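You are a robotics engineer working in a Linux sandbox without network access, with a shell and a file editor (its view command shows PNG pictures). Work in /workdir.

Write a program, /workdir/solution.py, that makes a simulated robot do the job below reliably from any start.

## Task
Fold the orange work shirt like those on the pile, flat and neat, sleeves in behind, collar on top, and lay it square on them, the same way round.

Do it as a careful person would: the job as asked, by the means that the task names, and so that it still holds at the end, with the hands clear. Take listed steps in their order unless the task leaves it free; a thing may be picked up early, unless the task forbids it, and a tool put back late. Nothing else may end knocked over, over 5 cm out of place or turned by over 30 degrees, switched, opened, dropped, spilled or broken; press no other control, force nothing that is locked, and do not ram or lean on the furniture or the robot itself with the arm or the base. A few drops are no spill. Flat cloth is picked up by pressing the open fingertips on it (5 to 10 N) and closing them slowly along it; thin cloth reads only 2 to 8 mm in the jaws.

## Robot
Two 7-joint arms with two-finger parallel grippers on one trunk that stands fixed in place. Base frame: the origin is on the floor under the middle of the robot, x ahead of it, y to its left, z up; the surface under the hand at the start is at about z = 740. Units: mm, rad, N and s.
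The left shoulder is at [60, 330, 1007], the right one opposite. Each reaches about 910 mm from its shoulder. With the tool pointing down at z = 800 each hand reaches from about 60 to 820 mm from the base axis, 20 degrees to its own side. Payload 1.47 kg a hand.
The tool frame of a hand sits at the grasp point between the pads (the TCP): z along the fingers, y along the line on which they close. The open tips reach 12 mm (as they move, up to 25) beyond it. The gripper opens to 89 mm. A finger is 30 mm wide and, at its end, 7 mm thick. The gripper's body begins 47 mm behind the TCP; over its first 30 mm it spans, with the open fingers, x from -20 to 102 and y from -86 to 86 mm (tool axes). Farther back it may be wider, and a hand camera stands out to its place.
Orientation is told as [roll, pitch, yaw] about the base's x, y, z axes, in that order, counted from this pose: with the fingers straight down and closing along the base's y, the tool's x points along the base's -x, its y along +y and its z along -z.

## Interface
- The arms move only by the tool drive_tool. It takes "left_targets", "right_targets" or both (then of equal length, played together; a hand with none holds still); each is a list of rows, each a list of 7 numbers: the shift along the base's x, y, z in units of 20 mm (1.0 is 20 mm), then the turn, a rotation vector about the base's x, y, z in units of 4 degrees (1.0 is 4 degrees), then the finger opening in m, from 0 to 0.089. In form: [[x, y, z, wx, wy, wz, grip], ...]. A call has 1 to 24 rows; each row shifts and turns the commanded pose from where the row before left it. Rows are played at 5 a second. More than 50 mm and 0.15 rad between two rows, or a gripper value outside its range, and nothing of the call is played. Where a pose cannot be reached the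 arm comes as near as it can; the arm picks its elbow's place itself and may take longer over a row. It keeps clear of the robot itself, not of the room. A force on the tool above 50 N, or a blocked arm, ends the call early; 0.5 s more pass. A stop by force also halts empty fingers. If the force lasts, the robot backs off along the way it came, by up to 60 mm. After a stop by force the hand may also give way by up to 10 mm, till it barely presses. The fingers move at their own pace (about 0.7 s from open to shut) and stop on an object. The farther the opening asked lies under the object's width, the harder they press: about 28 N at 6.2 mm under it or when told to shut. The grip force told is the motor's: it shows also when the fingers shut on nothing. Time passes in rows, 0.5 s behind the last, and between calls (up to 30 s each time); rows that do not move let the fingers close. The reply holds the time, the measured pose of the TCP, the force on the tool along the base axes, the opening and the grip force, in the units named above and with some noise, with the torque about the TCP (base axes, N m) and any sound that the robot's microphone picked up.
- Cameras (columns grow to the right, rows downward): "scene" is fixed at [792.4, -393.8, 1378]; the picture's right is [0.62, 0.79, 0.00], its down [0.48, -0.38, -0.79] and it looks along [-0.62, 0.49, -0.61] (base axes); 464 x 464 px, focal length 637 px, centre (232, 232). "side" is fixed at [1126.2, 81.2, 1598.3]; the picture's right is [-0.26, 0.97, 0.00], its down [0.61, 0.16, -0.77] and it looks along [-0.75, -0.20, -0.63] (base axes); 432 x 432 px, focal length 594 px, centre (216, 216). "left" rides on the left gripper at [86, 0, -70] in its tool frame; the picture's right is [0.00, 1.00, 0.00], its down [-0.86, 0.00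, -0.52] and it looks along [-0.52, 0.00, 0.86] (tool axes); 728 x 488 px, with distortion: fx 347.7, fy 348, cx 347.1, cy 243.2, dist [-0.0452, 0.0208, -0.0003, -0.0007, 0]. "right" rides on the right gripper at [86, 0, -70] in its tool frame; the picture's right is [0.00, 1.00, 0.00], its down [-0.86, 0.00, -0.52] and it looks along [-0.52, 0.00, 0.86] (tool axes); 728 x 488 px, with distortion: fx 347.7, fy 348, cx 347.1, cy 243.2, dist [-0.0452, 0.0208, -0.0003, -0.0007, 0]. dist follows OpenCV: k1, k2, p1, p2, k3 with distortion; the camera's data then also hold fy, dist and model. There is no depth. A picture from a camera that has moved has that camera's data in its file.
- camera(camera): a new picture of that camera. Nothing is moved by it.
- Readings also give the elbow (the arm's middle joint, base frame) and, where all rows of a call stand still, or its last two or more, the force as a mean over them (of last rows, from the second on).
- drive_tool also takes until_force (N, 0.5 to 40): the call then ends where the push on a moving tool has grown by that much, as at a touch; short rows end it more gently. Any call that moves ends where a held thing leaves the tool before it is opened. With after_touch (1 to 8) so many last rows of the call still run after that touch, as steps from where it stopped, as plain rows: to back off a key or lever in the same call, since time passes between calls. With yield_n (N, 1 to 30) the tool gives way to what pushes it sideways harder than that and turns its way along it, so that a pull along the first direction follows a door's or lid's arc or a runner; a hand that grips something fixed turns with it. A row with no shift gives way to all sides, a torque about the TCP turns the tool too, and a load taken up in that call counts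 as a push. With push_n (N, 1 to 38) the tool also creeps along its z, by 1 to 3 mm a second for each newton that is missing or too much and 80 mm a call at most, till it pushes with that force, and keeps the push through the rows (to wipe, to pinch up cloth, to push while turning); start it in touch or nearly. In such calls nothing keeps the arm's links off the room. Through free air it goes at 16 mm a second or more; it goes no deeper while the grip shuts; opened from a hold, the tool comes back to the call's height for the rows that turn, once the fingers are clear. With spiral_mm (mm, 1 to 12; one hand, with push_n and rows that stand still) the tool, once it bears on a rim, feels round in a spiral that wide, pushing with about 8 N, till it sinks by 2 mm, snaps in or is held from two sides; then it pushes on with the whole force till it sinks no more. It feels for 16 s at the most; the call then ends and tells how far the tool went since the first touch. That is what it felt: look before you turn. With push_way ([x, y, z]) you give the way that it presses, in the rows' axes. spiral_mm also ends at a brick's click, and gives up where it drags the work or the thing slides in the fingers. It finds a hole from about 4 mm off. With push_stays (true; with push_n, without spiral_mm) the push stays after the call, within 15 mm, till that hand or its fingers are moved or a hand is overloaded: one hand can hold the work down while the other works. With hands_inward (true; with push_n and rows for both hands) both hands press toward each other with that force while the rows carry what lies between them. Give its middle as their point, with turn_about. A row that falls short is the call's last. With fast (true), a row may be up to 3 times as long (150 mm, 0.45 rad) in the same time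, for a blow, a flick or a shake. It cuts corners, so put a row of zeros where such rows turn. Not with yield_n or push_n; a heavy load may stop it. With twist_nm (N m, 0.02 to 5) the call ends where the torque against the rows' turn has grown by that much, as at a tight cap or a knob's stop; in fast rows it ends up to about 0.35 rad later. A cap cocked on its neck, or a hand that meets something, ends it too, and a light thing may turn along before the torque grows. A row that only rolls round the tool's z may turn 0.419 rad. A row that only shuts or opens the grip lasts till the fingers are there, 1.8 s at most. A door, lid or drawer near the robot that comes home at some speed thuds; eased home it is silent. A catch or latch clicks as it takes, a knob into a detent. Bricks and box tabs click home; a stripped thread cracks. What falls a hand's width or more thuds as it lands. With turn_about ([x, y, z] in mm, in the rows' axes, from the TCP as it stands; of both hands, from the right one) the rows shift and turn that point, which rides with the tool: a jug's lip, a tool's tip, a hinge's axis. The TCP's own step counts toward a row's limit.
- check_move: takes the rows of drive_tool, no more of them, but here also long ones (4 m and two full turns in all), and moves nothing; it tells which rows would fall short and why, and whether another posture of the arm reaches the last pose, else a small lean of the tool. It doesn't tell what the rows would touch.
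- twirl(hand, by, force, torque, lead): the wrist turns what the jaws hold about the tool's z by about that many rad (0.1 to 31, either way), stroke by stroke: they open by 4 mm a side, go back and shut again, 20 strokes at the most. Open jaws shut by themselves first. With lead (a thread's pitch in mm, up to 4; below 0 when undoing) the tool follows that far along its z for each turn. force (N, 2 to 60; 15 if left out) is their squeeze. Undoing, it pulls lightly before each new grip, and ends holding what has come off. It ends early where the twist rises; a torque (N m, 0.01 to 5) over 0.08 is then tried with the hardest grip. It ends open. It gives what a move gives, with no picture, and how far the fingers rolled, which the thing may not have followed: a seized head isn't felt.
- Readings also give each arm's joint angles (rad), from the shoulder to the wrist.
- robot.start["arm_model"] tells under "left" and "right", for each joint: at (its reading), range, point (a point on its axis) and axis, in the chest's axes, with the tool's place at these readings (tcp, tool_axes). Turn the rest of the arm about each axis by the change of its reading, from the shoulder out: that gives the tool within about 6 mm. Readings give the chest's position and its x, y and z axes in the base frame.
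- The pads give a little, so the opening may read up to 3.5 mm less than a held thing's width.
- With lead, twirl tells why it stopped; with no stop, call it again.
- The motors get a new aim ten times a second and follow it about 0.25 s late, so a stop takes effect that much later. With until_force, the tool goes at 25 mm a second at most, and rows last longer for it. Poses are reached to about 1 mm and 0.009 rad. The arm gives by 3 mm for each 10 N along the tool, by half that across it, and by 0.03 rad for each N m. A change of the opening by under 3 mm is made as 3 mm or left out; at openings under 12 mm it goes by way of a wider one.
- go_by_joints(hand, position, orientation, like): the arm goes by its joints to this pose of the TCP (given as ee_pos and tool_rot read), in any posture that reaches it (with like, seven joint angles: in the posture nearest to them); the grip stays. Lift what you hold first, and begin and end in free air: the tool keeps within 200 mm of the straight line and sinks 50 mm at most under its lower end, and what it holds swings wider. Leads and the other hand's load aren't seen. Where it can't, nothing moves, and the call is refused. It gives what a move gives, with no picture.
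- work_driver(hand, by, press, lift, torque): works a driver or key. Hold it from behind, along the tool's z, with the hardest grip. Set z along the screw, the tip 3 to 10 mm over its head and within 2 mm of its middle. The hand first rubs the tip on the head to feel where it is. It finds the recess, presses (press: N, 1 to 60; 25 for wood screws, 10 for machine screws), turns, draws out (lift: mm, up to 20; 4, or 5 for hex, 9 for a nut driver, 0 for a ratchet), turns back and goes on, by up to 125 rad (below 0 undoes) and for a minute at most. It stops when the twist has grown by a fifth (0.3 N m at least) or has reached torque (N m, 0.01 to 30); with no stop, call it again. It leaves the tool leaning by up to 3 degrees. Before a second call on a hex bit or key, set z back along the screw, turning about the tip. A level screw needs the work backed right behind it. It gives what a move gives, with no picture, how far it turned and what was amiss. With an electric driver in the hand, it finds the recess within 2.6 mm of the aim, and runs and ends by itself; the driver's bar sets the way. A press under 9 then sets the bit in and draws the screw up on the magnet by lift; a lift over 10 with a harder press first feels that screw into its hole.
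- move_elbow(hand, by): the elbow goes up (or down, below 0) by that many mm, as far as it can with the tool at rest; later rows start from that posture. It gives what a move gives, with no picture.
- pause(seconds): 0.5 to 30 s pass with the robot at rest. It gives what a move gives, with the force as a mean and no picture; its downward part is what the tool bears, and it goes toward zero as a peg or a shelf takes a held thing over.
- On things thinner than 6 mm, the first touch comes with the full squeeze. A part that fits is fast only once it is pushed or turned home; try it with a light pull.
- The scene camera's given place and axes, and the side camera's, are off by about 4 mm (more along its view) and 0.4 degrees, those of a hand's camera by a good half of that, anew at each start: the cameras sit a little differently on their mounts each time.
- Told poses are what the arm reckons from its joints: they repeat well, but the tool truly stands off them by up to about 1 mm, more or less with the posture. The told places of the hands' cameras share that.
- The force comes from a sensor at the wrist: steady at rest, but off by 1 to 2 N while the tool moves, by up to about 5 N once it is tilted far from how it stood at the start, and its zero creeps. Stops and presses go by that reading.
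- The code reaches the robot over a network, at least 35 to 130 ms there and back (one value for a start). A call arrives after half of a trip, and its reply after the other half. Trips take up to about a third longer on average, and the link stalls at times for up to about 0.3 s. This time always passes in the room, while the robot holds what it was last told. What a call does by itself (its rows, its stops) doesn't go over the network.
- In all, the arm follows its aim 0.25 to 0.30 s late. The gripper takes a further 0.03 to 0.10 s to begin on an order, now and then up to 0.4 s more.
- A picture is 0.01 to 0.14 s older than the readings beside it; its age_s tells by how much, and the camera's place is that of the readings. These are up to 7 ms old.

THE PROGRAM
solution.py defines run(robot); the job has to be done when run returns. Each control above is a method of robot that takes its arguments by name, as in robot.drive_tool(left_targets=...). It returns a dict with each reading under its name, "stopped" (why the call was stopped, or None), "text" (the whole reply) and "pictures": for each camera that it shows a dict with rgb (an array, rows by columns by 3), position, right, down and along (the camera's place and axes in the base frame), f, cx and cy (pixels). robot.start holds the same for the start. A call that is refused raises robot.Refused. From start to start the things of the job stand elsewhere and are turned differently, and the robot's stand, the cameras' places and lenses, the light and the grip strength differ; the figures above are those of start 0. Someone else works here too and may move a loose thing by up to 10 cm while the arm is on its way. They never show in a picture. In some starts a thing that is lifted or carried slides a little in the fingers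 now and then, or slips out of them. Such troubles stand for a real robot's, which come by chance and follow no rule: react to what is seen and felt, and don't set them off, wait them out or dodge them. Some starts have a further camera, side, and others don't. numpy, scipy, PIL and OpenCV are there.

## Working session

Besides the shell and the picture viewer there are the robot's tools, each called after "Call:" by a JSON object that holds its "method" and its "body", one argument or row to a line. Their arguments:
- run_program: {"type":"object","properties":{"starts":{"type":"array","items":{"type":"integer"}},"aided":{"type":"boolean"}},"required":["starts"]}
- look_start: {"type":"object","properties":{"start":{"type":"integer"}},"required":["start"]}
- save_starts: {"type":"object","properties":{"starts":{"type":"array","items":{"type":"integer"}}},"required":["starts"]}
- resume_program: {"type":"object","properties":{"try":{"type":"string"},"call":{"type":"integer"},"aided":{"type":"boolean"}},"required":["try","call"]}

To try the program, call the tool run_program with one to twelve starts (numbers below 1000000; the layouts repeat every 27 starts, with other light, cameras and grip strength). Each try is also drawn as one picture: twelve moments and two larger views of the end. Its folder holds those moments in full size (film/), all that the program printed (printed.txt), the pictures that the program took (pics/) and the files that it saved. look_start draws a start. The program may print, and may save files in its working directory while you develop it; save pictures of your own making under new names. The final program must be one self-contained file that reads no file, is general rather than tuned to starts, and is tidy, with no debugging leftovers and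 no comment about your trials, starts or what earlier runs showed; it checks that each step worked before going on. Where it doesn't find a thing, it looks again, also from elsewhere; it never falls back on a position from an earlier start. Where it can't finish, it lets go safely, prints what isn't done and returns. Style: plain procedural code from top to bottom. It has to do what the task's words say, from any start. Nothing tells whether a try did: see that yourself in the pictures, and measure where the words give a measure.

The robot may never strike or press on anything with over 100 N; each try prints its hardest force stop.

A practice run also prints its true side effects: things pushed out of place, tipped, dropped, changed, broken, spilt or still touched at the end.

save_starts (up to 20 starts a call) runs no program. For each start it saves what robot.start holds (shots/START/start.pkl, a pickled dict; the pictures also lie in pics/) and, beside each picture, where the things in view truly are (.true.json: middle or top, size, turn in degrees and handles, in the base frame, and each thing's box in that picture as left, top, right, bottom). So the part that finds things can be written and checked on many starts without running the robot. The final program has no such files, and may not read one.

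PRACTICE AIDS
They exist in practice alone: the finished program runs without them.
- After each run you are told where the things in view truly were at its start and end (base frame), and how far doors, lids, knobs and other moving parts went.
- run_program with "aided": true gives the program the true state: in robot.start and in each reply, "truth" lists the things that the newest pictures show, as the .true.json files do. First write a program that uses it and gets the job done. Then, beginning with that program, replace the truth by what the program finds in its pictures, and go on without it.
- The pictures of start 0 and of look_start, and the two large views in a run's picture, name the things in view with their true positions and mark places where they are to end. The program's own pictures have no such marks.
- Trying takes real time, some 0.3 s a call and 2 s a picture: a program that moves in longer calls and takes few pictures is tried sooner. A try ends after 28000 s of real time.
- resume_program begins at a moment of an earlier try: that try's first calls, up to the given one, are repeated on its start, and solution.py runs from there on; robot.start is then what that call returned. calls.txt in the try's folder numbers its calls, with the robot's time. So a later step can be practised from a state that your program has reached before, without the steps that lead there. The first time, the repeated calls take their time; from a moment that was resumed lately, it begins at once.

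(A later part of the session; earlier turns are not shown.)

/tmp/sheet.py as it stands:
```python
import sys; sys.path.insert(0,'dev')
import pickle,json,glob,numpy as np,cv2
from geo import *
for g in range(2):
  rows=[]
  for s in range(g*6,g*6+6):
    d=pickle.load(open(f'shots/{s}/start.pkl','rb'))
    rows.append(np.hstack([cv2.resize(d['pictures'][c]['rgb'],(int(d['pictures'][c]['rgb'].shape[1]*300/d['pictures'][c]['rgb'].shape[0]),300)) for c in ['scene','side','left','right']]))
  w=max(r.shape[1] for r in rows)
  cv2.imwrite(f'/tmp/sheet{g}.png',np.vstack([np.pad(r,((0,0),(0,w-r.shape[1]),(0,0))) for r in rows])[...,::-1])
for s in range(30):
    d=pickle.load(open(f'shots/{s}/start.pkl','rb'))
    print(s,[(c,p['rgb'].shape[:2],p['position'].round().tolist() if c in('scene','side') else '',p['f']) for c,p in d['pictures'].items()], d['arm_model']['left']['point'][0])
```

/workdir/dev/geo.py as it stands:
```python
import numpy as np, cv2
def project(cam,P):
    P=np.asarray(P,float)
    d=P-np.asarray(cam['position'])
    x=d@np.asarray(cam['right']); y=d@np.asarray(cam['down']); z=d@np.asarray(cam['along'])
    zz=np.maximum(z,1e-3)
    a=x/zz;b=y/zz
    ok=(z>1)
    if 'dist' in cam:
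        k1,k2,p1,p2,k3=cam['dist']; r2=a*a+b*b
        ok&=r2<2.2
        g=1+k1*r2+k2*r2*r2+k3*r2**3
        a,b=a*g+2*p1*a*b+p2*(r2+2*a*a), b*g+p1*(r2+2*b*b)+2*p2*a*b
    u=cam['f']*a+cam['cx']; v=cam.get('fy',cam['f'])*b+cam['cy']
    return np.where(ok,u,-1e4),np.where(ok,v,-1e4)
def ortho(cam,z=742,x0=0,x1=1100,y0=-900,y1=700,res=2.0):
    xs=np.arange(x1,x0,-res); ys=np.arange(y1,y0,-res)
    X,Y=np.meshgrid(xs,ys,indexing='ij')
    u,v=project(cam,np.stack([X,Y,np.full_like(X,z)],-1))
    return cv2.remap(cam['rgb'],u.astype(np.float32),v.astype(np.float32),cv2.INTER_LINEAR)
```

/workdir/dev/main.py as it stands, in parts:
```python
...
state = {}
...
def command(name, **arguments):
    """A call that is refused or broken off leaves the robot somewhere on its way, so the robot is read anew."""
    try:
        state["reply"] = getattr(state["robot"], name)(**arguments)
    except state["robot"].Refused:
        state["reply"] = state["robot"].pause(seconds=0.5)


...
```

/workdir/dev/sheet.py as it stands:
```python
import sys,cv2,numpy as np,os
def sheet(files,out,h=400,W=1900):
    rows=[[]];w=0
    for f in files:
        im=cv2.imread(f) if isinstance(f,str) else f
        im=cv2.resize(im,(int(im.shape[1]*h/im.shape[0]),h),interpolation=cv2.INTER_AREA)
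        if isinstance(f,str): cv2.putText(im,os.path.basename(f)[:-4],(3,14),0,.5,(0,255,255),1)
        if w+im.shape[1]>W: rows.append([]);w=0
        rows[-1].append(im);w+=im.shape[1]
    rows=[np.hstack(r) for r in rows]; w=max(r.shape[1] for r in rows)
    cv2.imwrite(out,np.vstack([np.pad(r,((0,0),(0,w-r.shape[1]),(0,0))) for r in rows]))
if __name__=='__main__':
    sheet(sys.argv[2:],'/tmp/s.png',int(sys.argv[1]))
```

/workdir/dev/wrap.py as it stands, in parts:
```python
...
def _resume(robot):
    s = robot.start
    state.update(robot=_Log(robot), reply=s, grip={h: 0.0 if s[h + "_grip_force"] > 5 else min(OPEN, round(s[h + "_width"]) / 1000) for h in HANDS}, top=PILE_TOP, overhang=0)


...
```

View /tmp/s.png

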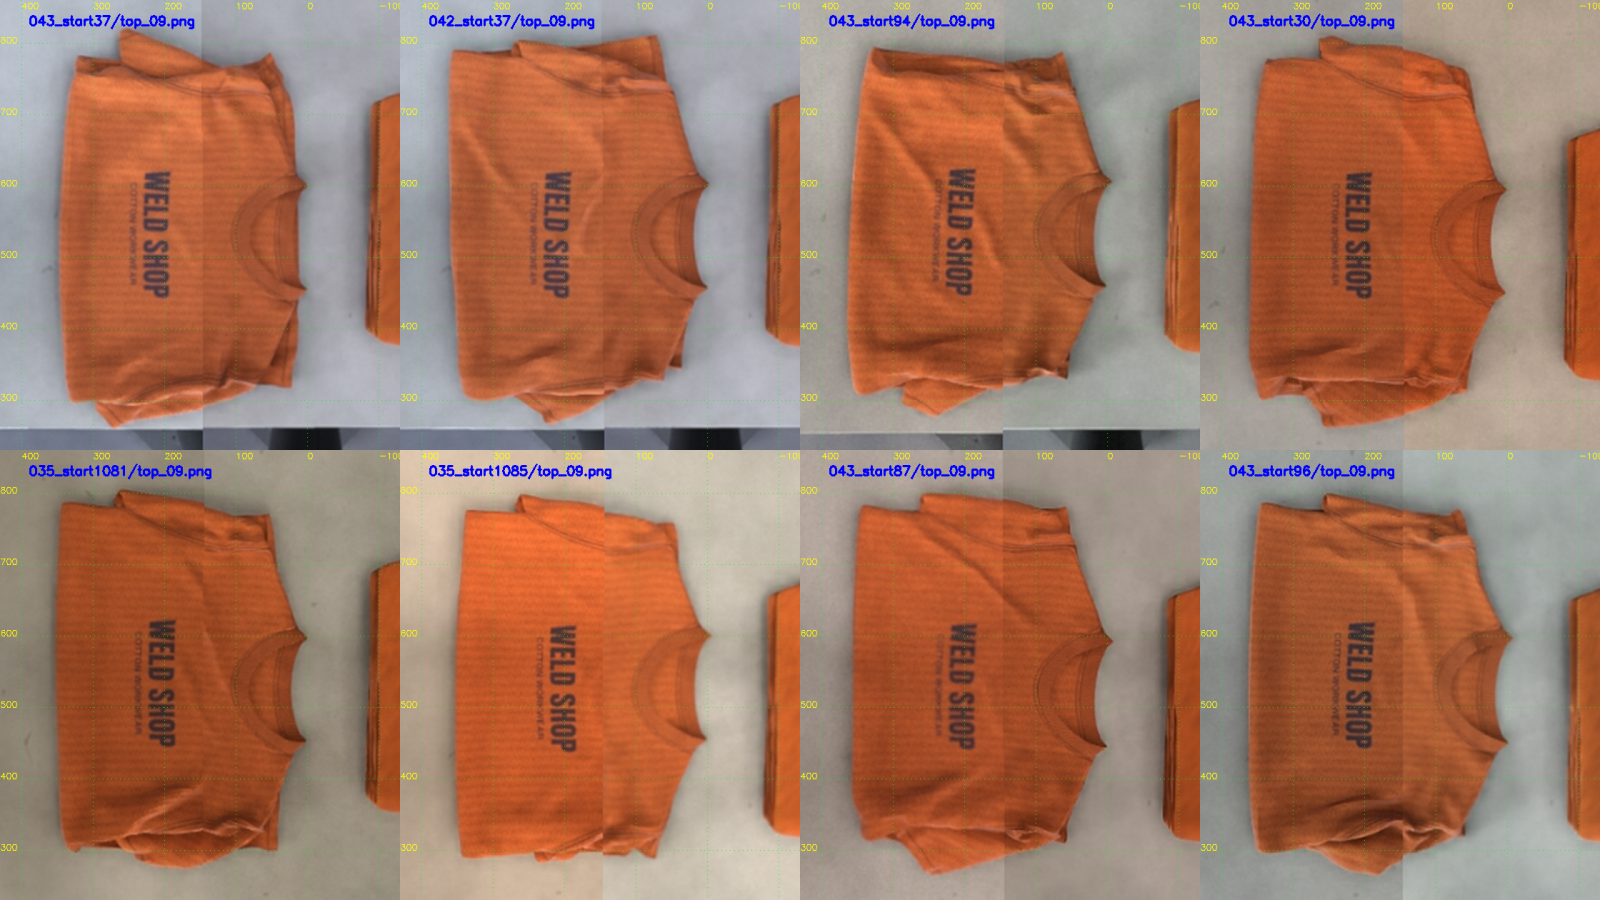

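```bash
cd /workdir && cat > dev/half.py <<'E'
import sys,re,ast,numpy as np
rows=[]
for d in sys.argv[1:]:
    L=open(d+'/log.txt').read().splitlines()
    k=[j for j,l in enumerate(L) if 'measure_half' in l]
    if not k: continue
    k=k[0]
    C=[]
    for l in L[:k]:
        m=re.match(r'#\d+ d(\d+) t=([\d.]+)/\d+ l(\[.*?\]) F(\[.*?\]) w(\S+) \S+ r(\[.*?\]) F(\[.*?\]) w(\S+)',l)
        if m: C.append((int(m[1]),float(m[2]),*[np.array(ast.literal_eval(m[q])) for q in (3,4,5,6,7,8)]))
    H=[i for i,c in enumerate(C) if c[2][2]>1370]
    if not H: continue
    a,b=C[H[0]],C[H[-1]]
    own=[l for l in L[:k] if 'truth own' in l]
    hem=ast.literal_eval(re.match(r'\s*truth own (\[\[.*?\]\])',own[-1])[1]) if own else None
    Lh=ast.literal_eval(L[k].split('->')[1].strip())[1]
    if isinstance(Lh,list): Lh=Lh[0]
    pl=ast.literal_eval([l for l in L if 'find_pile ->' in l][0].split('->')[1].strip())[2]
    if isinstance(pl,list): pl=pl[0]
    ten=lambda c:(c[6][0]-c[3][0])/2
    rows.append((d[5:],len(H),b[1]-a[1],np.linalg.norm(a[2]-a[5]),np.linalg.norm(b[2]-b[5]),ten(a),ten(b),b[4],b[7],pl,Lh,*( (hem[0][1],hem[1][1]) if hem else (0,0))))
print('run n wait gap0 gap1 T0 T1 wl wr pileL L hemfar hemnear')
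for r in rows: print('%-14s %d %4.1f %3.0f %3.0f %4.1f %4.1f %3.1f %3.1f %3.0f %3.0f %3d %3d'%r)
E
python3 dev/half.py runs/035_* runs/040_* runs/041_* runs/042_* runs/043_*
```

```text
run n wait gap0 gap1 T0 T1 wl wr pileL L hemfar hemnear
040_start1081  3  2.0 358 372  0.9  1.6 3.7 3.7 354 351  55  37
040_start1085  3  1.9 357 374  0.2  1.5 3.2 3.2 354 354  55  61
040_start1086  1  0.0 364 364  1.5  1.5 3.9 3.6 352 355  80  38
040_start1103  2  1.0 357 366  0.8  1.5 4.5 3.5 352 362  78  94
040_start12    4  3.2 360 383  0.3  2.0 2.7 3.5 354 347  32  91
040_start20    2  1.0 359 365  1.1  1.6 3.0 3.0 354 355  49  61
040_start23    3  1.9 365 380  0.3  1.8 6.4 3.6 354 355  52  38
040_start6     3  2.1 367 381  0.7  1.4 3.6 3.6 356 363  58  60
041_start30    3  1.9 361 395 -2.3  0.3 3.6 2.8 353 353  78  64
041_start35    3  2.1 367 379  0.8  1.4 3.5 3.1 357 364  43  84
041_start37    3  2.1 367 382  0.6  1.4 4.0 2.9 354 359  54  38
041_start51    3  2.2 358 370  1.1  1.9 3.5 3.2 353 355  42  43
041_start53    2  1.0 356 363  1.0  1.5 4.4 3.7 357 360  61  62
042_start27    4  3.3 365 400 -0.4  2.2 3.0 3.0 353 360  57  46
042_start29    4  3.2 364 393 -0.1  1.9 4.5 3.3 354 363  55  49
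042_start34    4  2.9 358 379  0.9  1.5 3.2 3.6 353 360  47  39
042_start37    4  4.1 365 388  0.4  1.9 4.0 4.0 354 355  66  34
042_start38    4  3.4 360 383  0.6  1.9 4.1 3.2 352 357  45  55
042_start39    4  3.1 360 385  0.1  1.7 4.4 3.1 354 364  28  74
042_start50    4  3.0 365 390  0.2  1.9 3.2 3.2 358 364  54  52
042_start66    3  2.0 359 377  0.4  1.8 3.9 3.1 354 351  32  80
043_start101   3  1.9 363 380  0.5  1.4 3.2 2.8 353 360  62  95
043_start103   4  3.0 362 391 -0.1  1.6 4.3 4.0 356 358  42  63
043_start30    3  1.9 362 395 -2.3  1.4 3.6 3.2 352 350  79  55
043_start37    4  4.1 367 391  0.1  1.8 5.2 4.0 352 336  49  19
043_start50    2  1.0 366 374  0.7  1.4 3.6 4.4 357 364  57  43
043_start77    4  2.9 364 392 -0.1  1.7 3.6 3.1 358 364  61  47
043_start85    4  3.0 364 392  0.4  1.6 4.3 4.3 354 359  46  29
043_start86    4  3.1 362 385  0.6  1.9 4.5 2.9 355 355  45  52
043_start87    4  3.0 361 381  0.8  1.8 4.9 2.8 357 358  55  55
043_start94    1  0.0 362 362  1.6  1.6 4.1 2.7 356 354  62  57
043_start96    2  1.1 363 372  0.9  1.4 3.9 3.2 353 361  71  62
043_start99    3  1.9 361 395 -1.0  0.9 3.9 3.6 355 354  54  53
```

```bash
cd /workdir && python3 - <<'E'
import cv2,numpy as np,re,ast,glob
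ims=[]
for d in ('runs/043_start96','runs/043_start30','runs/043_start85'):
    L=open(d+'/log.txt').read().splitlines()
    t=[l for l in L if 'truth pile' in l][0]
    m=re.match(r'\s*truth pile (\[.*?\]) (\S+)',t); c=ast.literal_eval(m[1]); T=np.radians(float(m[2]))
    im=cv2.imread(d+'/top_02.png'); S=1.7
    a,b=np.meshgrid(np.arange(215,-215,-1/S),np.arange(175,-175,-1/S),indexing='ij')
    x=c[0]+a*np.cos(T)-b*np.sin(T); y=c[1]+a*np.sin(T)+b*np.cos(T)
    o=cv2.remap(im,((900-y)/2).astype(np.float32),((1100-x)/2).astype(np.float32),cv2.INTER_CUBIC)
    P=lambda a,b:(int((175-b)*S),int((215-a)*S))
    cv2.rectangle(o,P(186,143),P(-186,-143),(255,0,0),1)
    ims.append(o)
cv2.imwrite('/tmp/s.png',np.hstack(ims))
E
ls runs/043_start96/film; python3 -c "
import json;print(open('/workdir/shots/0/pics/000_right.true.json').read()[:1500])"
```

```text
00_0s.png
01_13s.png
02_30s.png
03_45s.png
04_55s.png
05_68s.png
06_82s.png
07_99s.png
08_113s.png
09_128s.png
10_146s.png
11_156s.png
{"time_s": 0.0, "things": [{"name": "orange work shirt", "centre": [408.0, -37.0, 759.0], "corners": [[658.0, -172.0, 743.0], [509.0, 172.0, 743.0], [235.0, 124.0, 786.0], [330.0, -261.0, 770.0]], "top_z": 806.0, "own_corners": [[287.0, 182.0, 742.0], [366.0, -258.0, 745.0], [527.0, -197.0, 741.0], [391.0, 163.0, 741.0]], "lies_open": 0.37, "neck": [518.0, -38.0, 742.0], "box": [359, -17, 736, 292]}, {"name": "folded orange work shirt", "centre": [506.0, -603.0, 789.0], "size": [286.0, 372.0, 20.0], "yaw": -84.0, "tilt": 0, "foot_top_z": [779.0, 799.0], "box": [-44, -18, 210, 327]}, {"name": "folded orange work shirt", "centre": [515.0, -589.0, 769.0], "size": [286.0, 372.0, 20.0], "yaw": -83.0, "tilt": 0, "foot_top_z": [756.0, 781.0], "box": [88, -15, 221, 303]}, {"name": "folded orange work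 shirt", "centre": [511.0, -597.0, 749.0], "size": [286.0, 372.0, 20.0], "yaw": -85.0, "tilt": 0, "foot_top_z": [736.0, 762.0], "box": [107, -15, 210, 237]}]}
```

View /tmp/s.png

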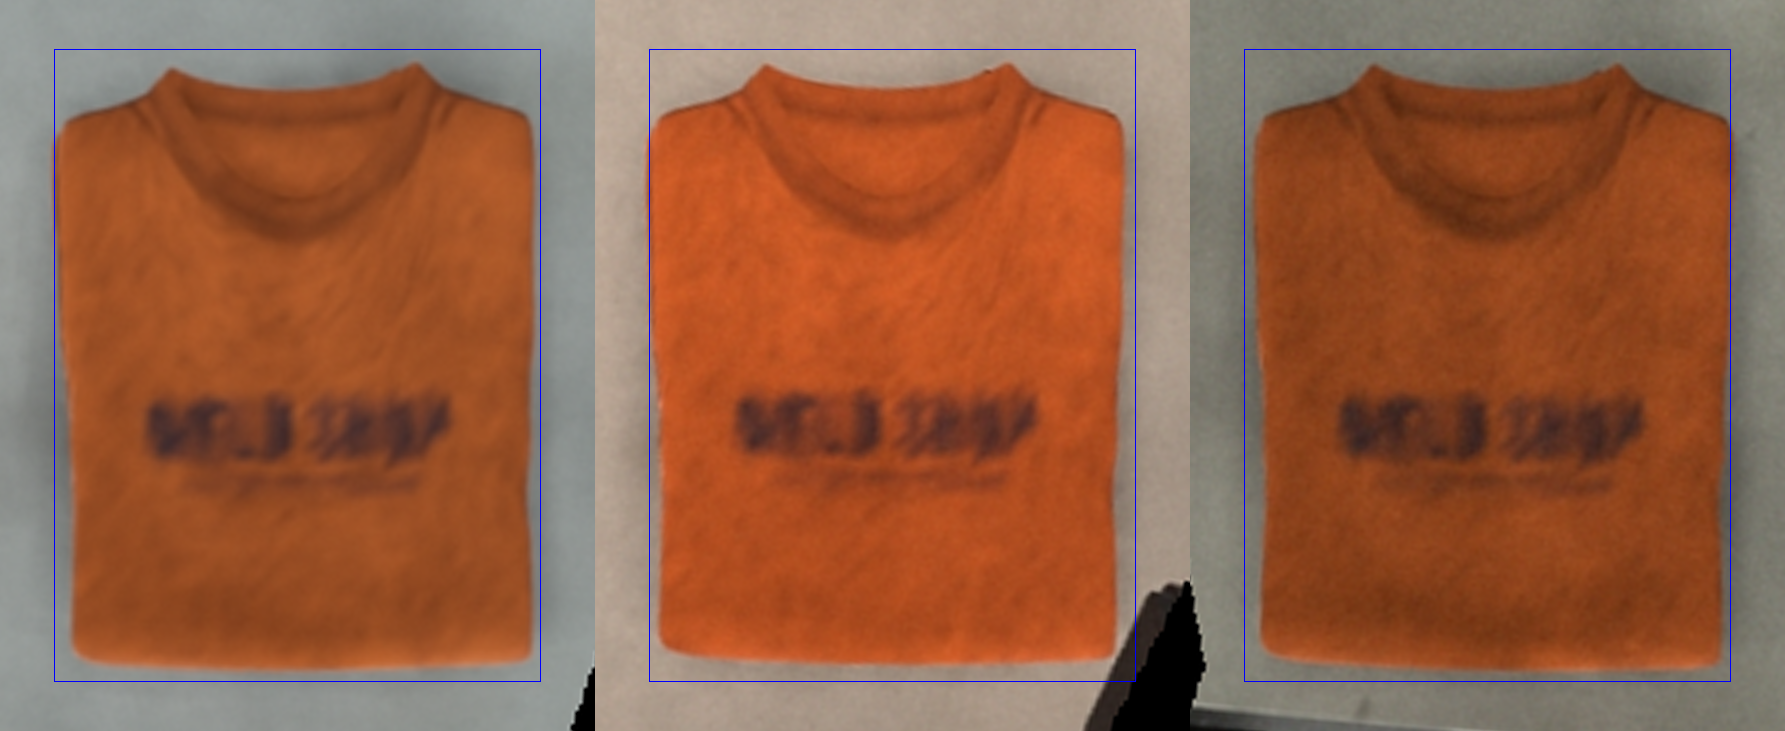

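View /workdir/runs/043_start37/film.png

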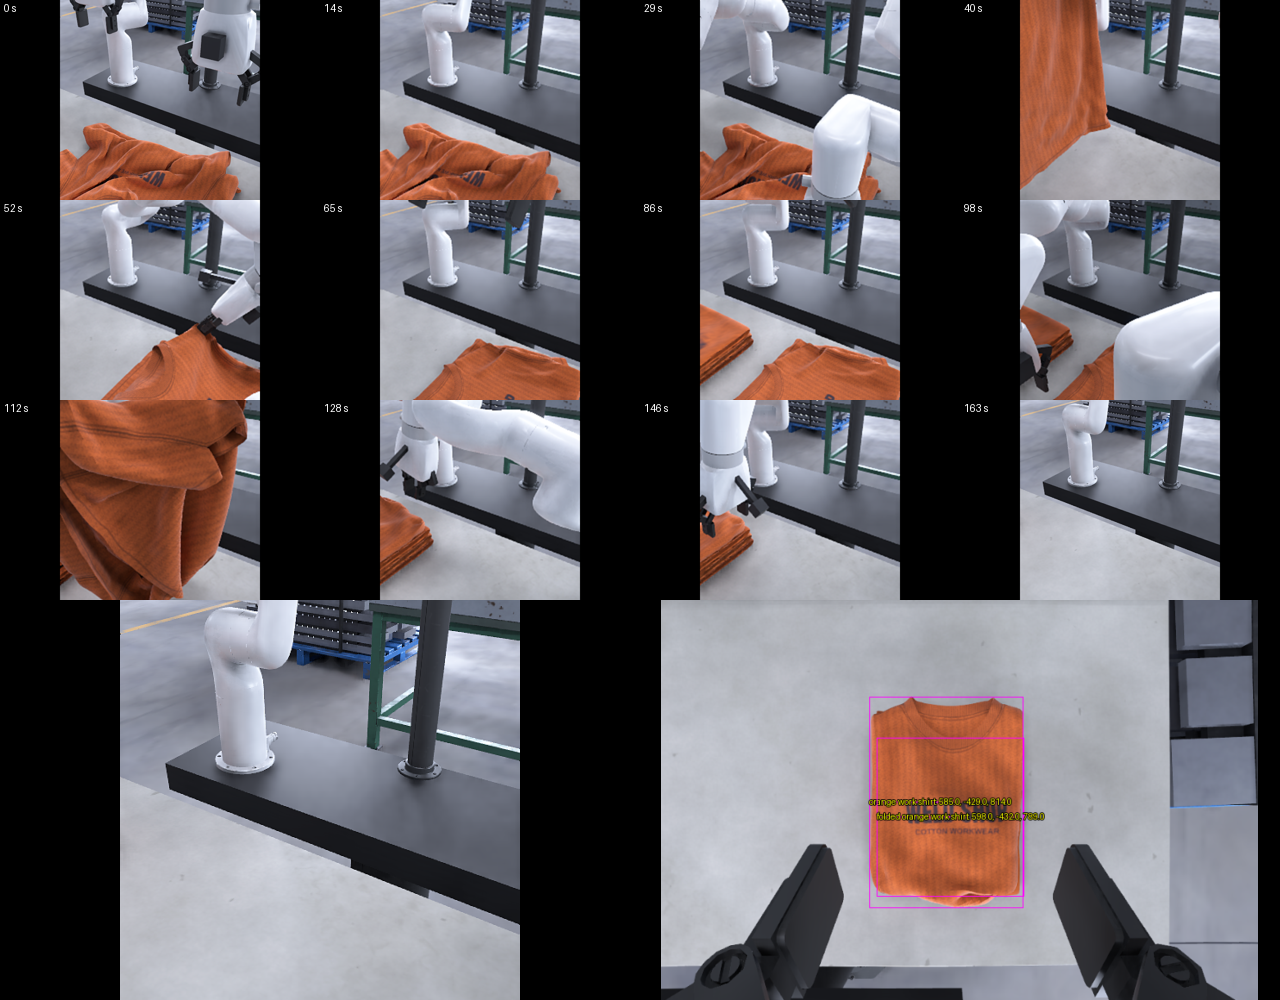

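```bash
cd /workdir && for r in 043_start37 043_start94; do awk '/measure_half/{c++} c>=2{print}' runs/$r/log.txt | sed 's/ J[-0-9.,]*//g' | cut -c1-210 | head -22; grep find_pile runs/$r/log.txt; done; sed -n 50,62p runs/043_start37/calls.txt; sed -n '/^def lay_on_pile/,/^def fold_onto/p' dev/main.py
```

```text
   measure_half -> [{'left': [692, 313], 'right': [671, 46]}, 335.9, None]
#52 d12 t=97.1/735 l[671, 312, 916] F[-0.5, 0.0, 0.4] w88.8 r[654, 41, 916] F[-0.1, 0.0, 0.0] w88.8 
#53 d2 t=98.3/736 l[692, 313, 865] F[-0.3, 0.4, 0.0] w88.8 r[671, 43, 864] F[0.1, -0.1, -0.3] w88.8 
   view 10 750.0
   mismatch -> 0.0
#56 d4 t=100.5/746 l[692, 313, 783] F[-0.1, 0.9, 0.0] w60.0 r[671, 43, 783] F[-0.2, 0.0, -0.4] w60.0 
#57 d10 t=104.4/815 l[693, 313, 769] F[0.1, 0.2, 7.8] w17.2 r[672, 45, 771] F[-1.5, 0.4, 8.1] w17.6 
#58 d2 t=106.3/863 l[693, 313, 769] F[0.0, 0.0, 6.8] w5.5 r[672, 45, 770] F[-0.7, 0.5, 7.5] w4.8 
#59 d3 t=108.4/901 l[672, 313, 845] F[0.0, 0.0, -0.2] w4.8 r[650, 43, 843] F[0.0, 0.1, -0.4] w4.8 
#60 d12 t=111.6/966 l[452, 231, 1225] F[0.0, 0.0, -0.4] w4.8 r[605, 32, 1222] F[-0.4, -0.3, -0.3] w4.3 
#61 d9 t=114.1/1017 l[448, 55, 1316] F[0.7, 0.6, -0.9] w4.8 r[704, 23, 1307] F[-1.2, -0.2, -0.3] w4.3 
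#62 m0 t=115.7/1043 l[448, 54, 1316] F[0.9, 0.5, -0.9] w4.8 r[704, 23, 1307] F[-1.3, -0.3, -0.3] w4.3 
#63 d2 t=116.8/1057 l[443, 55, 1315] F[1.6, 0.1, -1.0] w4.8 r[708, 23, 1307] F[-2.4, -0.2, -0.1] w4.3 
   truth own [[715, 51, 1197], [657, 115, 965], [653, 29, 820], [579, 58, 1240]] neck [764.0, 31.0, 1181.0] top 1312.0 corners [[792, 24, 1105], [680, 101, 1014], [432, 84, 1238], [480, -44, 930]]
   view 11 791.0
   pile_shift -> [0, 0]
#65 d12 t=120.6/1125 l[428, -324, 1068] F[0.0, 0.7, -0.1] w4.8 r[704, -360, 1079] F[-0.3, -0.1, -0.5] w4.3 
#66 d12 t=123.7/1186 l[422, -238, 985] F[0.0, 0.7, -0.4] w4.3 r[699, -271, 992] F[-0.5, -0.2, -0.4] w4.3 
#67 d8 t=126.0/1230 l[427, -95, 840] F[-0.1, -0.8, 0.4] w4.3 r[706, -116, 840] F[-0.2, -0.4, 0.1] w4.3 
#68 d4 t=128.1/1257 l[428, -95, 950] F[0.0, -0.3, -0.3] w31.6 r[706, -116, 951] F[-0.1, 0.1, 0.0] w31.6 
#69 d12 t=131.2/1261 l[437, 300, 1222] F[-0.3, -0.1, -0.2] w31.6 
#70 d8 t=134.3/1263 r[511, -227, 1221] F[-0.2, -0.1, 0.0] w88.8 
   find_pile -> [[606, -428], 0.0, 352.0, 'mask']
   find_pile -> [[606, -428], 0.0, 352.0, 'mask']
   find_pile -> [[563, -227], -1.6, 354.0, 'mask']
   find_pile -> [[564, -225], -2.3, 375.2, 'mask']
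   find_pile -> [[563, -227], -2.3, 375.2, 'mask']
   find_pile -> [[600, -429], -1.5, 376.0, 'mask']
   measure_half -> [{'left': [709, 322], 'right': [681, 69]}, 354.3, None]
#47 d12 t=86.8/729 l[686, 320, 917] F[-0.2, -0.2, -0.2] w88.7 r[660, 57, 916] F[0.1, -0.1, 0.1] w88.7 
#48 d2 t=88.9/731 l[709, 322, 864] F[-0.1, 0.0, -0.1] w88.7 r[680, 64, 865] F[0.0, 0.1, 0.2] w88.7 
   view 10 750.0
   mismatch -> 0.0
#51 d4 t=90.5/740 l[709, 322, 784] F[-0.4, -0.1, -0.2] w59.8 r[680, 64, 782] F[0.0, 0.2, 0.3] w59.5 
#52 d10 t=94.3/797 l[710, 321, 770] F[-0.5, -0.2, 8.1] w17.3 r[680, 65, 771] F[-0.9, -0.1, 7.6] w16.3 
#53 d2 t=100.0/920 l[710, 321, 770] F[-0.9, -0.8, 6.6] w6.1 r[681, 65, 771] F[-0.8, -0.2, 7.2] w8.2 
#54 d3 t=102.0/958 l[689, 322, 844] F[-0.2, -0.3, -0.4] w6.1 r[660, 63, 846] F[-0.1, 0.3, -0.5] w7.5 
#55 d12 t=105.1/1026 l[463, 232, 1225] F[-0.1, -0.6, -0.7] w6.1 r[606, 44, 1222] F[0.0, 0.0, -0.5] w7.1 
#56 d9 t=107.5/1064 l[425, 54, 1316] F[0.3, -0.9, -0.9] w5.4 r[669, 28, 1308] F[-0.5, -0.1, -0.4] w7.1 
#57 m0 t=109.0/1084 l[426, 54, 1316] F[0.1, -0.7, -0.9] w5.4 r[669, 28, 1308] F[-0.3, 0.1, -0.5] w7.1 
#58 d2 t=110.4/1103 l[419, 55, 1315] F[1.6, -1.0, -0.9] w5.4 r[676, 28, 1308] F[-1.6, 0.0, -0.2] w4.8 
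   truth own [[688, 52, 1180], [699, 76, 923], [636, 33, 811], [596, 46, 1251]] neck [750.0, 42.0, 1167.0] top 1315.0 corners [[762, 22, 1244], [773, 59, 1092], [399, 90, 1255], [433, -19, 923]]
   view 11 791.0
   pile_shift -> [0, 0]
#60 d12 t=113.7/1166 l[411, -324, 1068] F[-1.0, -1.5, -1.8] w5.1 r[679, -356, 1078] F[-0.7, -0.1, -0.8] w4.8 
#61 d12 t=116.7/1220 l[402, -238, 985] F[-0.4, -1.9, -1.3] w5.1 r[672, -266, 994] F[-0.9, -0.3, -0.3] w4.8 
#62 d8 t=119.8/1273 l[408, -94, 840] F[0.6, -1.7, 0.7] w5.1 r[676, -113, 840] F[-1.1, -1.5, 1.6] w4.8 
#63 d4 t=121.1/1294 l[408, -94, 850] F[-0.4, -0.6, -0.5] w32.0 r[676, -113, 876] F[0.3, 0.0, -0.2] w31.6 
#64 d2 t=122.2/1307 l[408, -94, 949] F[-0.5, -0.4, -0.6] w32.0 r[676, -112, 951] F[0.2, 0.2, 0.2] w31.6 
#65 d12 t=126.0/1310 l[437, 299, 1221] F[-0.2, -0.3, -0.2] w32.0 
   find_pile -> [[559, -438], 15.3, 356.3, 'mask']
   find_pile -> [[559, -438], 15.9, 355.2, 'mask']
   find_pile -> [[553, -225], -0.8, 355.3, 'mask']
   find_pile -> [[560, -224], -2.4, 366.3, 'mask']
   find_pile -> [[554, -225], -2.4, 366.0, 'mask']
   find_pile -> [[565, -436], 16.7, 365.5, 'mask']
50 92.8 s camera
51 93.0 s camera
52 97.1 s drive_tool
53 98.3 s drive_tool
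54 98.5 s camera
55 98.7 s camera
56 100.5 s drive_tool
57 104.4 s drive_tool
58 106.3 s drive_tool
59 108.4 s drive_tool
60 111.6 s drive_tool
61 114.1 s drive_tool
62 115.7 s move_elbow
def lay_on_pile(yaw, length, centre, turn, pile):
    """Lays the hanging shirt on the pile to the right, sleeve first, and comes back over it; tells where that was."""
    between, gap = (place("left") + place("right"))[:2] / 2, span() + 3
    ahead, across = heading(turn - 1.5), heading(turn + 88.5)

    def lifted(xy, z, angle):
        return {hand: holding(hand, at(xy + side * gap / 2 * heading(angle), z), angle) for hand, side in zip(HANDS, (-1, 1))}

    def over_pile(left, z, forward, lean, step):
        near = centre + (25 - length / 2 - 0.2 * turn + forward) * ahead + (left - 2) * across
        return {"left": holding("left", at(near, z), turn, lean, turn - 90),
                "right": holding("right", at(near + gap * ahead, z), turn), "step": step}

    move(lifted(between - [110, 12], 1105, yaw + 20), lifted(np.array([520, 110]), 1270, turn - 30),
         over_pile(270, 1292, 15, 10, 44), rest=1)
    # With its elbow over the shoulder the left arm would have to swing round quickly on the way.
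    command("move_elbow", hand="left", by=-40)
    stretch(2.5, 14)
    check_hanging()
    gap, shift = span() - 2, pile_shift(pile)
    centre = centre + shift
    move(*(over_pile(*leg) for leg in (
        (167, 1237, 20, 25, 44), (27, 1148, 19, 40, 44), (-63, 1078, 16, 52, 40), (-153, 1042, 13, 60, 33),
        (-212, 1055, 10, 66, 22), (-153, 1072, 7, 60, 30), (-78, 1018, 4, 50, 32), (77, 840, 1, 25, 35), (120, 815, 1, 15, 22))))
    let_go()
    move({"left": holding("left", np.array([450.0, 300.0, 1200.0]), 0, 31)})
    return shift


def fold_onto_pile():
```

```bash
cd /workdir && cat > dev/t_shake.py <<'E'


def snap(tag):
    r = state["robot"].camera(camera="scene")
    cv2.imwrite("shake_%s.png" % tag, r["pictures"]["scene"]["rgb"][..., ::-1])
    state["robot"].camera(camera="right")


def jolt(rows):
    rows = [[*(np.array(r) / 20).tolist(), 0, 0, 0, 0.0] for r in rows]
    command("drive_tool", left_targets=rows, right_targets=rows, fast=True)


def run(robot):
    _resume(robot)
    snap("0")
    jolt([(0, 0, 80), (0, 0, -80), (0, 0, 80), (0, 0, -80), (0, 0, 80), (0, 0, -80), (0, 0, 0), (0, 0, 0)])
    snap("1")
    jolt([(0, 0, 70), (0, 0, 70), (0, 0, -140), (0, 0, 70), (0, 0, 70), (0, 0, -140), (0, 0, 0), (0, 0, 0)])
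    snap("2")
    jolt([(0, 60, 0), (0, -60, 0), (0, 60, 0), (0, -60, 0), (0, 60, 0), (0, -60, 0), (0, 0, 0), (0, 0, 0)])
    snap("3")
    state["robot"].pause(seconds=1.5)
    snap("4")
E
cat dev/main.py dev/wrap.py dev/t_shake.py > solution.py
```

```text
(no output)
```

Call:
{"method": "resume_program", "body": {
  "try": "043_start37",
  "call": 63,
  "aided": true
}}

```text
start 37: the program ran to its end; ended at 124 s after 14 calls; force stops 0; side effects: wear pile was pushed out of place; wear tee is still touched; picture: runs/044_start37/film.png
truly, at the start (base frame, mm): orange work shirt middle [463.0, 65.0, 759.0], its own corners (two of the hem, then the upper outer ends) [[358.0, 292.0, 742.0], [404.0, -153.0, 745.0], [569.0, -104.0, 741.0], [460.0, 265.0, 741.0]], the middle of its top edge [572.0, 55.0, 742.0], 37% lying open
truly, at the end (base frame, mm): orange work shirt middle [581.0, 73.0, 1146.0], its own corners (two of the hem, then the upper outer ends) [[713.0, 61.0, 1229.0], [668.0, 137.0, 998.0], [658.0, 58.0, 851.0], [582.0, 93.0, 1269.0]], the middle of its top edge [762.0, 33.0, 1213.0], 11% lying open
   truth own [[715, 51, 1197], [657, 115, 965], [653, 29, 820], [579, 58, 1240]] neck [764.0, 31.0, 1181.0] top 1312.0 corners [[792, 24, 1105], [680, 101, 1014], [432, 84, 1238], [480, -44, 930]]
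#3 d8 t=118.6/531 l[443, 55, 1341] F[1.7, 0.4, -1.2] w4.8 J0.2,0.6,1.9,0.4,-1.3,2.3,0.9 r[708, 23, 1338] F[-2.4, -0.1, -0.2] w4.3 J0.5,0.7,-0.2,0.4,0.2,1.1,0.5 
   truth own [[715, 51, 1228], [656, 114, 996], [662, 29, 849], [580, 59, 1268]] neck [765.0, 30.0, 1212.0] top 1343.0 corners [[794, 22, 1137], [677, 101, 1045], [433, 84, 1264], [493, -46, 960]]
   truth own [[714, 52, 1228], [656, 115, 996], [660, 29, 849], [580, 59, 1268]] neck [765.0, 31.0, 1212.0] top 1343.0 corners [[794, 24, 1137], [684, 97, 1057], [433, 84, 1263], [483, -40, 955]]
#6 d8 t=119.8/543 l[442, 55, 1341] F[1.5, 0.3, -0.8] w4.8 J0.2,0.6,1.9,0.4,-1.3,2.3,0.9 r[707, 22, 1339] F[-2.3, -0.1, -0.2] w4.3 J0.5,0.7,-0.2,0.4,0.2,1.1,0.5 
   truth own [[715, 51, 1229], [657, 115, 997], [662, 28, 849], [579, 58, 1268]] neck [765.0, 30.0, 1213.0] top 1344.0 corners [[794, 23, 1138], [685, 97, 1058], [433, 84, 1263], [493, -47, 960]]
#9 d8 t=121.1/556 l[443, 115, 1341] F[3.7, -0.9, -1.4] w4.8 J-0.3,0.7,2.2,0.7,-1.1,2.3,1.0 r[706, 26, 1338] F[-4.4, 1.2, -0.1] w4.3 J0.6,0.7,-0.2,0.4,0.2,1.1,0.5 
   truth own [[713, 66, 1230], [672, 160, 1005], [662, 61, 850], [582, 94, 1269]] neck [761.0, 28.0, 1213.0] top 1344.0 corners [[701, 127, 1076], [448, 151, 1285], [457, 50, 1059], [786, 12, 1138]]
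#12 p0 t=123.6/573 l[443, 116, 1341] F[3.9, -1.2, -1.2] w4.8 J-0.3,0.7,2.2,0.7,-1.1,2.3,1.0 r[706, 26, 1339] F[-4.2, 0.9, -0.1] w4.3 J0.6,0.7,-0.2,0.4,0.2,1.1,0.5 
   truth own [[713, 60, 1229], [668, 135, 998], [657, 52, 850], [582, 92, 1269]] neck [762.0, 33.0, 1213.0] top 1344.0 corners [[789, 22, 1138], [687, 118, 1046], [436, 139, 1280], [473, 11, 957]]
```

```bash
cd /workdir && python3 - <<'E'
s=open('dev/t_shake.py').read()
a=s.index('    jolt([(0, 0, 80)')
s=s[:a]+'''    jolt([(0, 0, -70), (0, 0, 70)] * 3 + [(0, 0, 0), (0, 0, 0)])
    snap("1")
    jolt([(0, 0, -120), (0, 0, 120)] * 3 + [(0, 0, 0), (0, 0, 0)])
    snap("2")
    jolt([(0, -80, -20), (0, 80, 20)] * 3 + [(0, 0, 0), (0, 0, 0)])
    snap("3")
    state["robot"].pause(seconds=1.5)
    snap("4")
'''
open('dev/t_shake.py','w').write(s)
E
cat dev/main.py dev/wrap.py dev/t_shake.py > solution.py
```

```text
(no output)
```

Call:
{"method": "resume_program", "body": {
  "try": "043_start37",
  "call": 63,
  "aided": true
}}

```text
start 37: the program ran to its end; ended at 129 s after 14 calls; force stops 0; side effects: wear pile was pushed out of place; wear tee is still touched; picture: runs/045_start37/film.png
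truly, at the start (base frame, mm): orange work shirt middle [463.0, 65.0, 759.0], its own corners (two of the hem, then the upper outer ends) [[358.0, 292.0, 742.0], [404.0, -153.0, 745.0], [569.0, -104.0, 741.0], [460.0, 265.0, 741.0]], the middle of its top edge [572.0, 55.0, 742.0], 37% lying open
truly, at the end (base frame, mm): orange work shirt middle [579.0, 39.0, 1111.0], its own corners (two of the hem, then the upper outer ends) [[716.0, 48.0, 1195.0], [624.0, 141.0, 980.0], [655.0, 31.0, 811.0], [620.0, 61.0, 1111.0]], the middle of its top edge [764.0, 32.0, 1179.0], 12% lying open
   truth own [[715, 51, 1197], [657, 115, 965], [653, 29, 820], [579, 58, 1240]] neck [764.0, 31.0, 1181.0] top 1312.0 corners [[792, 24, 1105], [680, 101, 1014], [432, 84, 1238], [480, -44, 930]]
#3 d8 t=119.7/41 l[444, 55, 1316] F[1.8, 0.6, -1.0] w4.8 J-0.2,0.8,2.2,0.8,-1.1,2.2,1.1 r[709, 23, 1306] F[-2.2, -0.3, -0.2] w4.3 J0.6,0.5,-0.2,0.9,0.1,0.9,0.5 
   truth own [[711, 53, 1199], [647, 102, 968], [653, 34, 816], [577, 62, 1229]] neck [762.0, 28.0, 1181.0] top 1312.0 corners [[790, 19, 1105], [779, 32, 1261], [433, 84, 1238], [479, -34, 929]]
   truth own [[710, 54, 1199], [646, 105, 968], [653, 26, 815], [577, 62, 1229]] neck [762.0, 31.0, 1180.0] top 1312.0 corners [[790, 25, 1104], [790, 25, 1104], [433, 83, 1238], [482, -34, 930]]
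#6 d8 t=123.7/76 l[443, 54, 1315] F[1.7, 0.2, -0.8] w4.8 J-0.2,0.8,2.2,0.8,-1.1,2.2,1.1 r[708, 22, 1307] F[-2.3, 0.0, -0.3] w4.3 J0.6,0.5,-0.2,0.9,0.1,0.9,0.5 
   truth own [[710, 54, 1198], [646, 106, 968], [653, 29, 818], [577, 63, 1223]] neck [763.0, 30.0, 1180.0] top 1311.0 corners [[791, 22, 1104], [779, 32, 1260], [432, 81, 1236], [482, -39, 930]]
#9 d8 t=126.3/105 l[442, 54, 1316] F[1.2, 0.0, -0.8] w4.3 J-0.2,0.8,2.2,0.8,-1.1,2.2,1.1 r[708, 22, 1310] F[-2.3, 0.0, 0.6] w4.3 J0.6,0.5,-0.2,0.9,0.1,0.9,0.5 
   truth own [[716, 48, 1195], [631, 139, 977], [657, 62, 814], [620, 55, 1111]] neck [765.0, 28.0, 1179.0] top 1312.0 corners [[792, 22, 1103], [792, 22, 1103], [432, 76, 1233], [445, 12, 1141]]
   truth own [[716, 48, 1194], [634, 132, 973], [656, 20, 811], [620, 67, 1111]] neck [763.0, 38.0, 1178.0] top 1311.0 corners [[790, 42, 1103], [790, 42, 1103], [432, 76, 1233], [472, -20, 925]]
#12 p0 t=128.7/122 l[443, 54, 1316] F[2.0, 0.2, -1.1] w4.3 J-0.2,0.8,2.2,0.8,-1.1,2.2,1.1 r[708, 23, 1306] F[-1.8, -0.2, -0.2] w4.3 J0.6,0.5,-0.2,0.9,0.1,0.9,0.5 
   truth own [[716, 48, 1195], [624, 140, 980], [655, 31, 811], [620, 61, 1111]] neck [764.0, 33.0, 1179.0] top 1312.0 corners [[791, 32, 1103], [791, 32, 1103], [432, 75, 1233], [473, -26, 926]]
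   truth own [[716, 48, 1195], [625, 141, 980], [655, 31, 811], [620, 61, 1111]] neck [764.0, 32.0, 1179.0] top 1312.0 corners [[791, 31, 1103], [791, 31, 1103], [432, 75, 1233], [474, -27, 927]]
```

```bash
cd /workdir && python3 dev/sheet.py 370 runs/045_start37/shake_*.png
```

```text
(no output)
```

View /tmp/s.png

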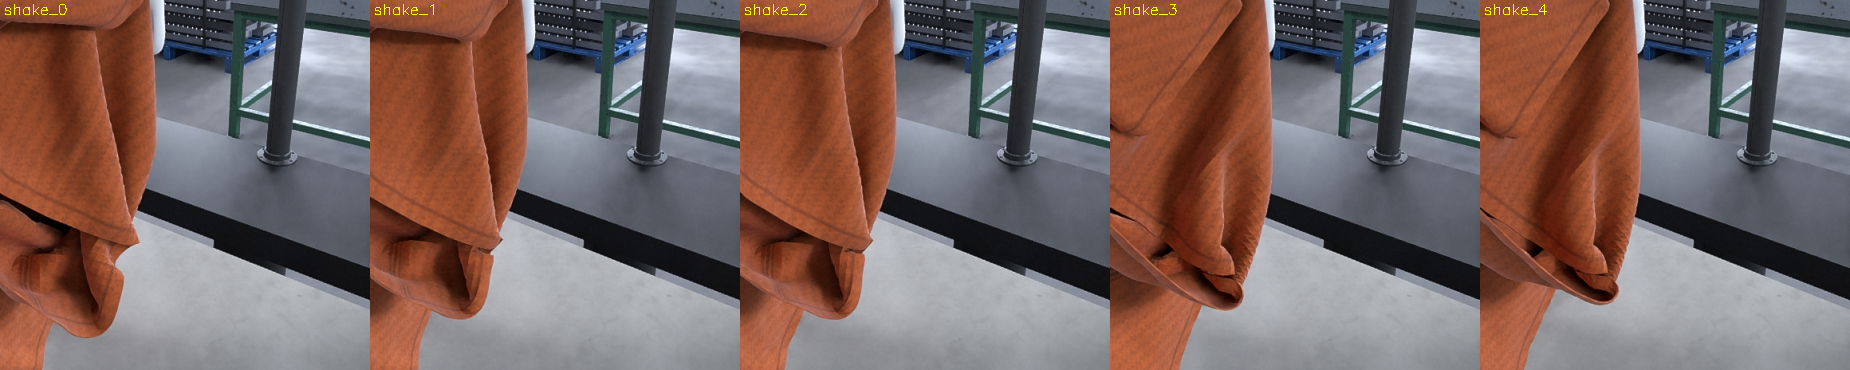

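```bash
cd /workdir && cat > dev/hang.py <<'E'
import sys,re,ast,numpy as np
rows=[]
for d in sys.argv[1:]:
    L=open(d+'/log.txt').read().splitlines()
    k=[j for j,l in enumerate(L) if 'pile_shift' in l]
    i=[j for j,l in enumerate(L) if 'measure_folded' in l]
    if not k or not i: continue
    k=k[0];i=i[0]
    h=[j for j,l in enumerate(L[:k]) if 'measure_half' in l][-1]
    Lh=ast.literal_eval(L[h].split('->')[1].strip())[1]
    C=[]
    for l in L[h:k]:
        m=re.match(r'#\d+ [dm](\d+) t=([\d.]+)/\d+ l(\[.*?\]) F(\[.*?\]) w(\S+) \S+ r(\[.*?\]) F(\[.*?\]) w(\S+)',l)
        if m: C.append((int(m[1]),float(m[2]),*[np.array(ast.literal_eval(m[q])) for q in (3,4,5,6,7,8)]))
    lift=[c for c in C if 835<c[2][2]<855 and c[4]<12][-1]; b=C[-1]
    H=[c for c in C if c[2][2]>1300]
    u=(b[5]-b[2])[:2]; u=u/np.linalg.norm(u); R=np.array([u,[-u[1],u[0]]])
    ten=lambda c:((c[3]-c[6])[:2]@u)/2
    own=[l for l in L[h:k] if 'truth own' in l]
    if not own: continue
    o=np.array(ast.literal_eval(re.match(r'\s*truth own (\[\[.*?\]\])',own[-1])[1]))
    loc=lambda p:[*((p[:2]-b[5][:2])@R.T),p[2]-b[5][2]]
    top=float(re.search(r'top (\S+)',[l for l in L[:i] if 'truth own' in l][-1])[1])
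    mf=ast.literal_eval(L[i].split('->')[1].strip())
    rows.append((lift[7],'%-14s L %3.0f wB %3.1f %3.1f wA %3.1f T %4.1f %4.1f gap+%2.0f hemnear %4d %4d %4d  farsleeve z %4d  top %3d bn %3d'%(d[5:],Lh,lift[7],b[7],lift[4],ten(H[0]),ten(b),np.linalg.norm(b[2]-b[5])-np.linalg.norm(H[0][2]-H[0][5]),*loc(o[1]),loc(o[3])[2],top,mf[0][0])))
for r in sorted(rows): print(r[1])
E
python3 dev/hang.py runs/040_* runs/041_* runs/042_* runs/043_*
```

```text
043_start37    L 336 wB 4.8 4.3 wA 4.8 T  0.9  2.0 gap+ 9 hemnear  -61   85 -342  farsleeve z  -67  top 848 bn  10
041_start35    L 364 wB 5.5 5.1 wA 5.9 T  2.0  2.2 gap+ 0 hemnear   73   46 -326  farsleeve z -182  top 840 bn   2
043_start96    L 361 wB 5.5 5.3 wA 7.1 T  1.1  4.1 gap+10 hemnear   11   62 -364  farsleeve z -190  top 830 bn  10
042_start50    L 365 wB 5.6 5.2 wA 6.8 T  4.6  4.0 gap+-1 hemnear   67   21 -347  farsleeve z -142  top 846 bn  24
042_start27    L 360 wB 5.7 5.3 wA 6.8 T  2.3  2.2 gap+ 0 hemnear   42   48 -350  farsleeve z -191  top 840 bn   0
042_start29    L 364 wB 6.0 6.0 wA 7.5 T  1.9  3.2 gap+ 6 hemnear   55   25 -351  farsleeve z -193  top 837 bn   7
042_start39    L 364 wB 6.3 6.1 wA 6.3 T  1.3  3.1 gap+ 6 hemnear   80   25 -341  farsleeve z -190  top 837 bn   6
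040_start23    L 355 wB 6.4 6.0 wA 7.6 T  2.5  2.5 gap+ 0 hemnear   72   37 -344  farsleeve z -156  top 839 bn   2
040_start6     L 363 wB 6.4 6.4 wA 3.6 T  1.4  2.6 gap+ 5 hemnear   68   40 -344  farsleeve z -186  top 835 bn   2
041_start30    L 352 wB 6.4 6.4 wA 5.2 T  2.9  2.5 gap+ 2 hemnear   24   27 -367  farsleeve z -190  top 839 bn  14
042_start34    L 360 wB 6.4 6.4 wA 7.2 T  2.8  2.8 gap+-1 hemnear   83   27 -347  farsleeve z -188  top 840 bn   2
043_start30    L 350 wB 6.4 6.0 wA 6.8 T  3.3  3.2 gap+ 1 hemnear   56   21 -366  farsleeve z -191  top 840 bn   1
043_start50    L 366 wB 6.4 6.0 wA 6.8 T  1.6  2.5 gap+ 4 hemnear   72   33 -344  farsleeve z -168  top 838 bn   4
040_start20    L 353 wB 6.5 6.5 wA 7.2 T  2.6  2.3 gap+ 0 hemnear   54   28 -363  farsleeve z -185  top 838 bn  13
041_start37    L 359 wB 6.5 6.0 wA 6.5 T  2.7  2.6 gap+ 0 hemnear   89   19 -341  farsleeve z -179  top 835 bn  -4
043_start103   L 358 wB 6.5 6.5 wA 7.2 T  0.7  2.7 gap+ 8 hemnear   47   28 -360  farsleeve z -175  top 838 bn  -4
040_start1103  L 362 wB 6.7 6.4 wA 6.7 T  2.8  2.7 gap+-0 hemnear   38   54 -359  farsleeve z -165  top 840 bn  22
041_start51    L 355 wB 6.7 6.7 wA 7.2 T  2.0  3.3 gap+ 4 hemnear   60   21 -362  farsleeve z -188  top 832 bn   8
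043_start77    L 362 wB 6.7 6.7 wA 6.4 T  3.7  3.6 gap+ 1 hemnear   89   12 -331  farsleeve z -157  top 835 bn  -4
040_start1081  L 351 wB 6.8 6.8 wA 7.1 T  1.4  2.5 gap+ 8 hemnear   62   22 -354  farsleeve z -187  top 836 bn   0
040_start1085  L 353 wB 6.8 6.0 wA 7.2 T  1.4  2.8 gap+ 5 hemnear   41   21 -374  farsleeve z -188  top 836 bn   5
040_start12    L 347 wB 6.8 6.5 wA 4.1 T  2.1  2.0 gap+-2 hemnear  -33   37 -420  farsleeve z -191  top 853 bn  36
042_start37    L 355 wB 6.8 6.0 wA 7.2 T  1.3  2.8 gap+ 5 hemnear   83   45 -312  farsleeve z -187  top 833 bn  -5
040_start1086  L 355 wB 6.9 4.8 wA 5.7 T  1.4  2.6 gap+ 6 hemnear  -26  109 -333  farsleeve z  -64  top 849 bn  14
041_start53    L 360 wB 6.9 6.4 wA 7.6 T  1.5  3.1 gap+ 5 hemnear   48   44 -355  farsleeve z -183  top 837 bn  10
043_start101   L 358 wB 7.2 6.8 wA 5.6 T  1.3  2.8 gap+ 7 hemnear   38   47 -363  farsleeve z -186  top 832 bn   1
043_start85    L 357 wB 7.2 6.8 wA 6.8 T  1.4  2.5 gap+ 6 hemnear   65   17 -337  farsleeve z -193  top 835 bn  -3
043_start99    L 354 wB 7.2 7.2 wA 6.9 T  2.3  2.2 gap+-0 hemnear   27   41 -352  farsleeve z -188  top 838 bn   4
042_start66    L 352 wB 7.3 6.7 wA 8.1 T  1.3  2.5 gap+ 6 hemnear   41   29 -353  farsleeve z -188  top 839 bn   6
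043_start87    L 359 wB 7.3 6.6 wA 5.6 T  1.7  2.9 gap+ 6 hemnear   46   22 -358  farsleeve z -190  top 847 bn   5
043_start94    L 354 wB 7.5 4.8 wA 6.1 T  0.4  1.6 gap+13 hemnear   17   50 -385  farsleeve z  -57  top 843 bn  -4
043_start86    L 355 wB 7.7 7.2 wA 5.6 T  0.5  3.0 gap+11 hemnear   55   27 -373  farsleeve z -181  top 842 bn  -2
042_start38    L 357 wB 8.0 7.7 wA 7.7 T  2.3  2.4 gap+-1 hemnear   50   20 -372  farsleeve z -189  top 840 bn   9
```

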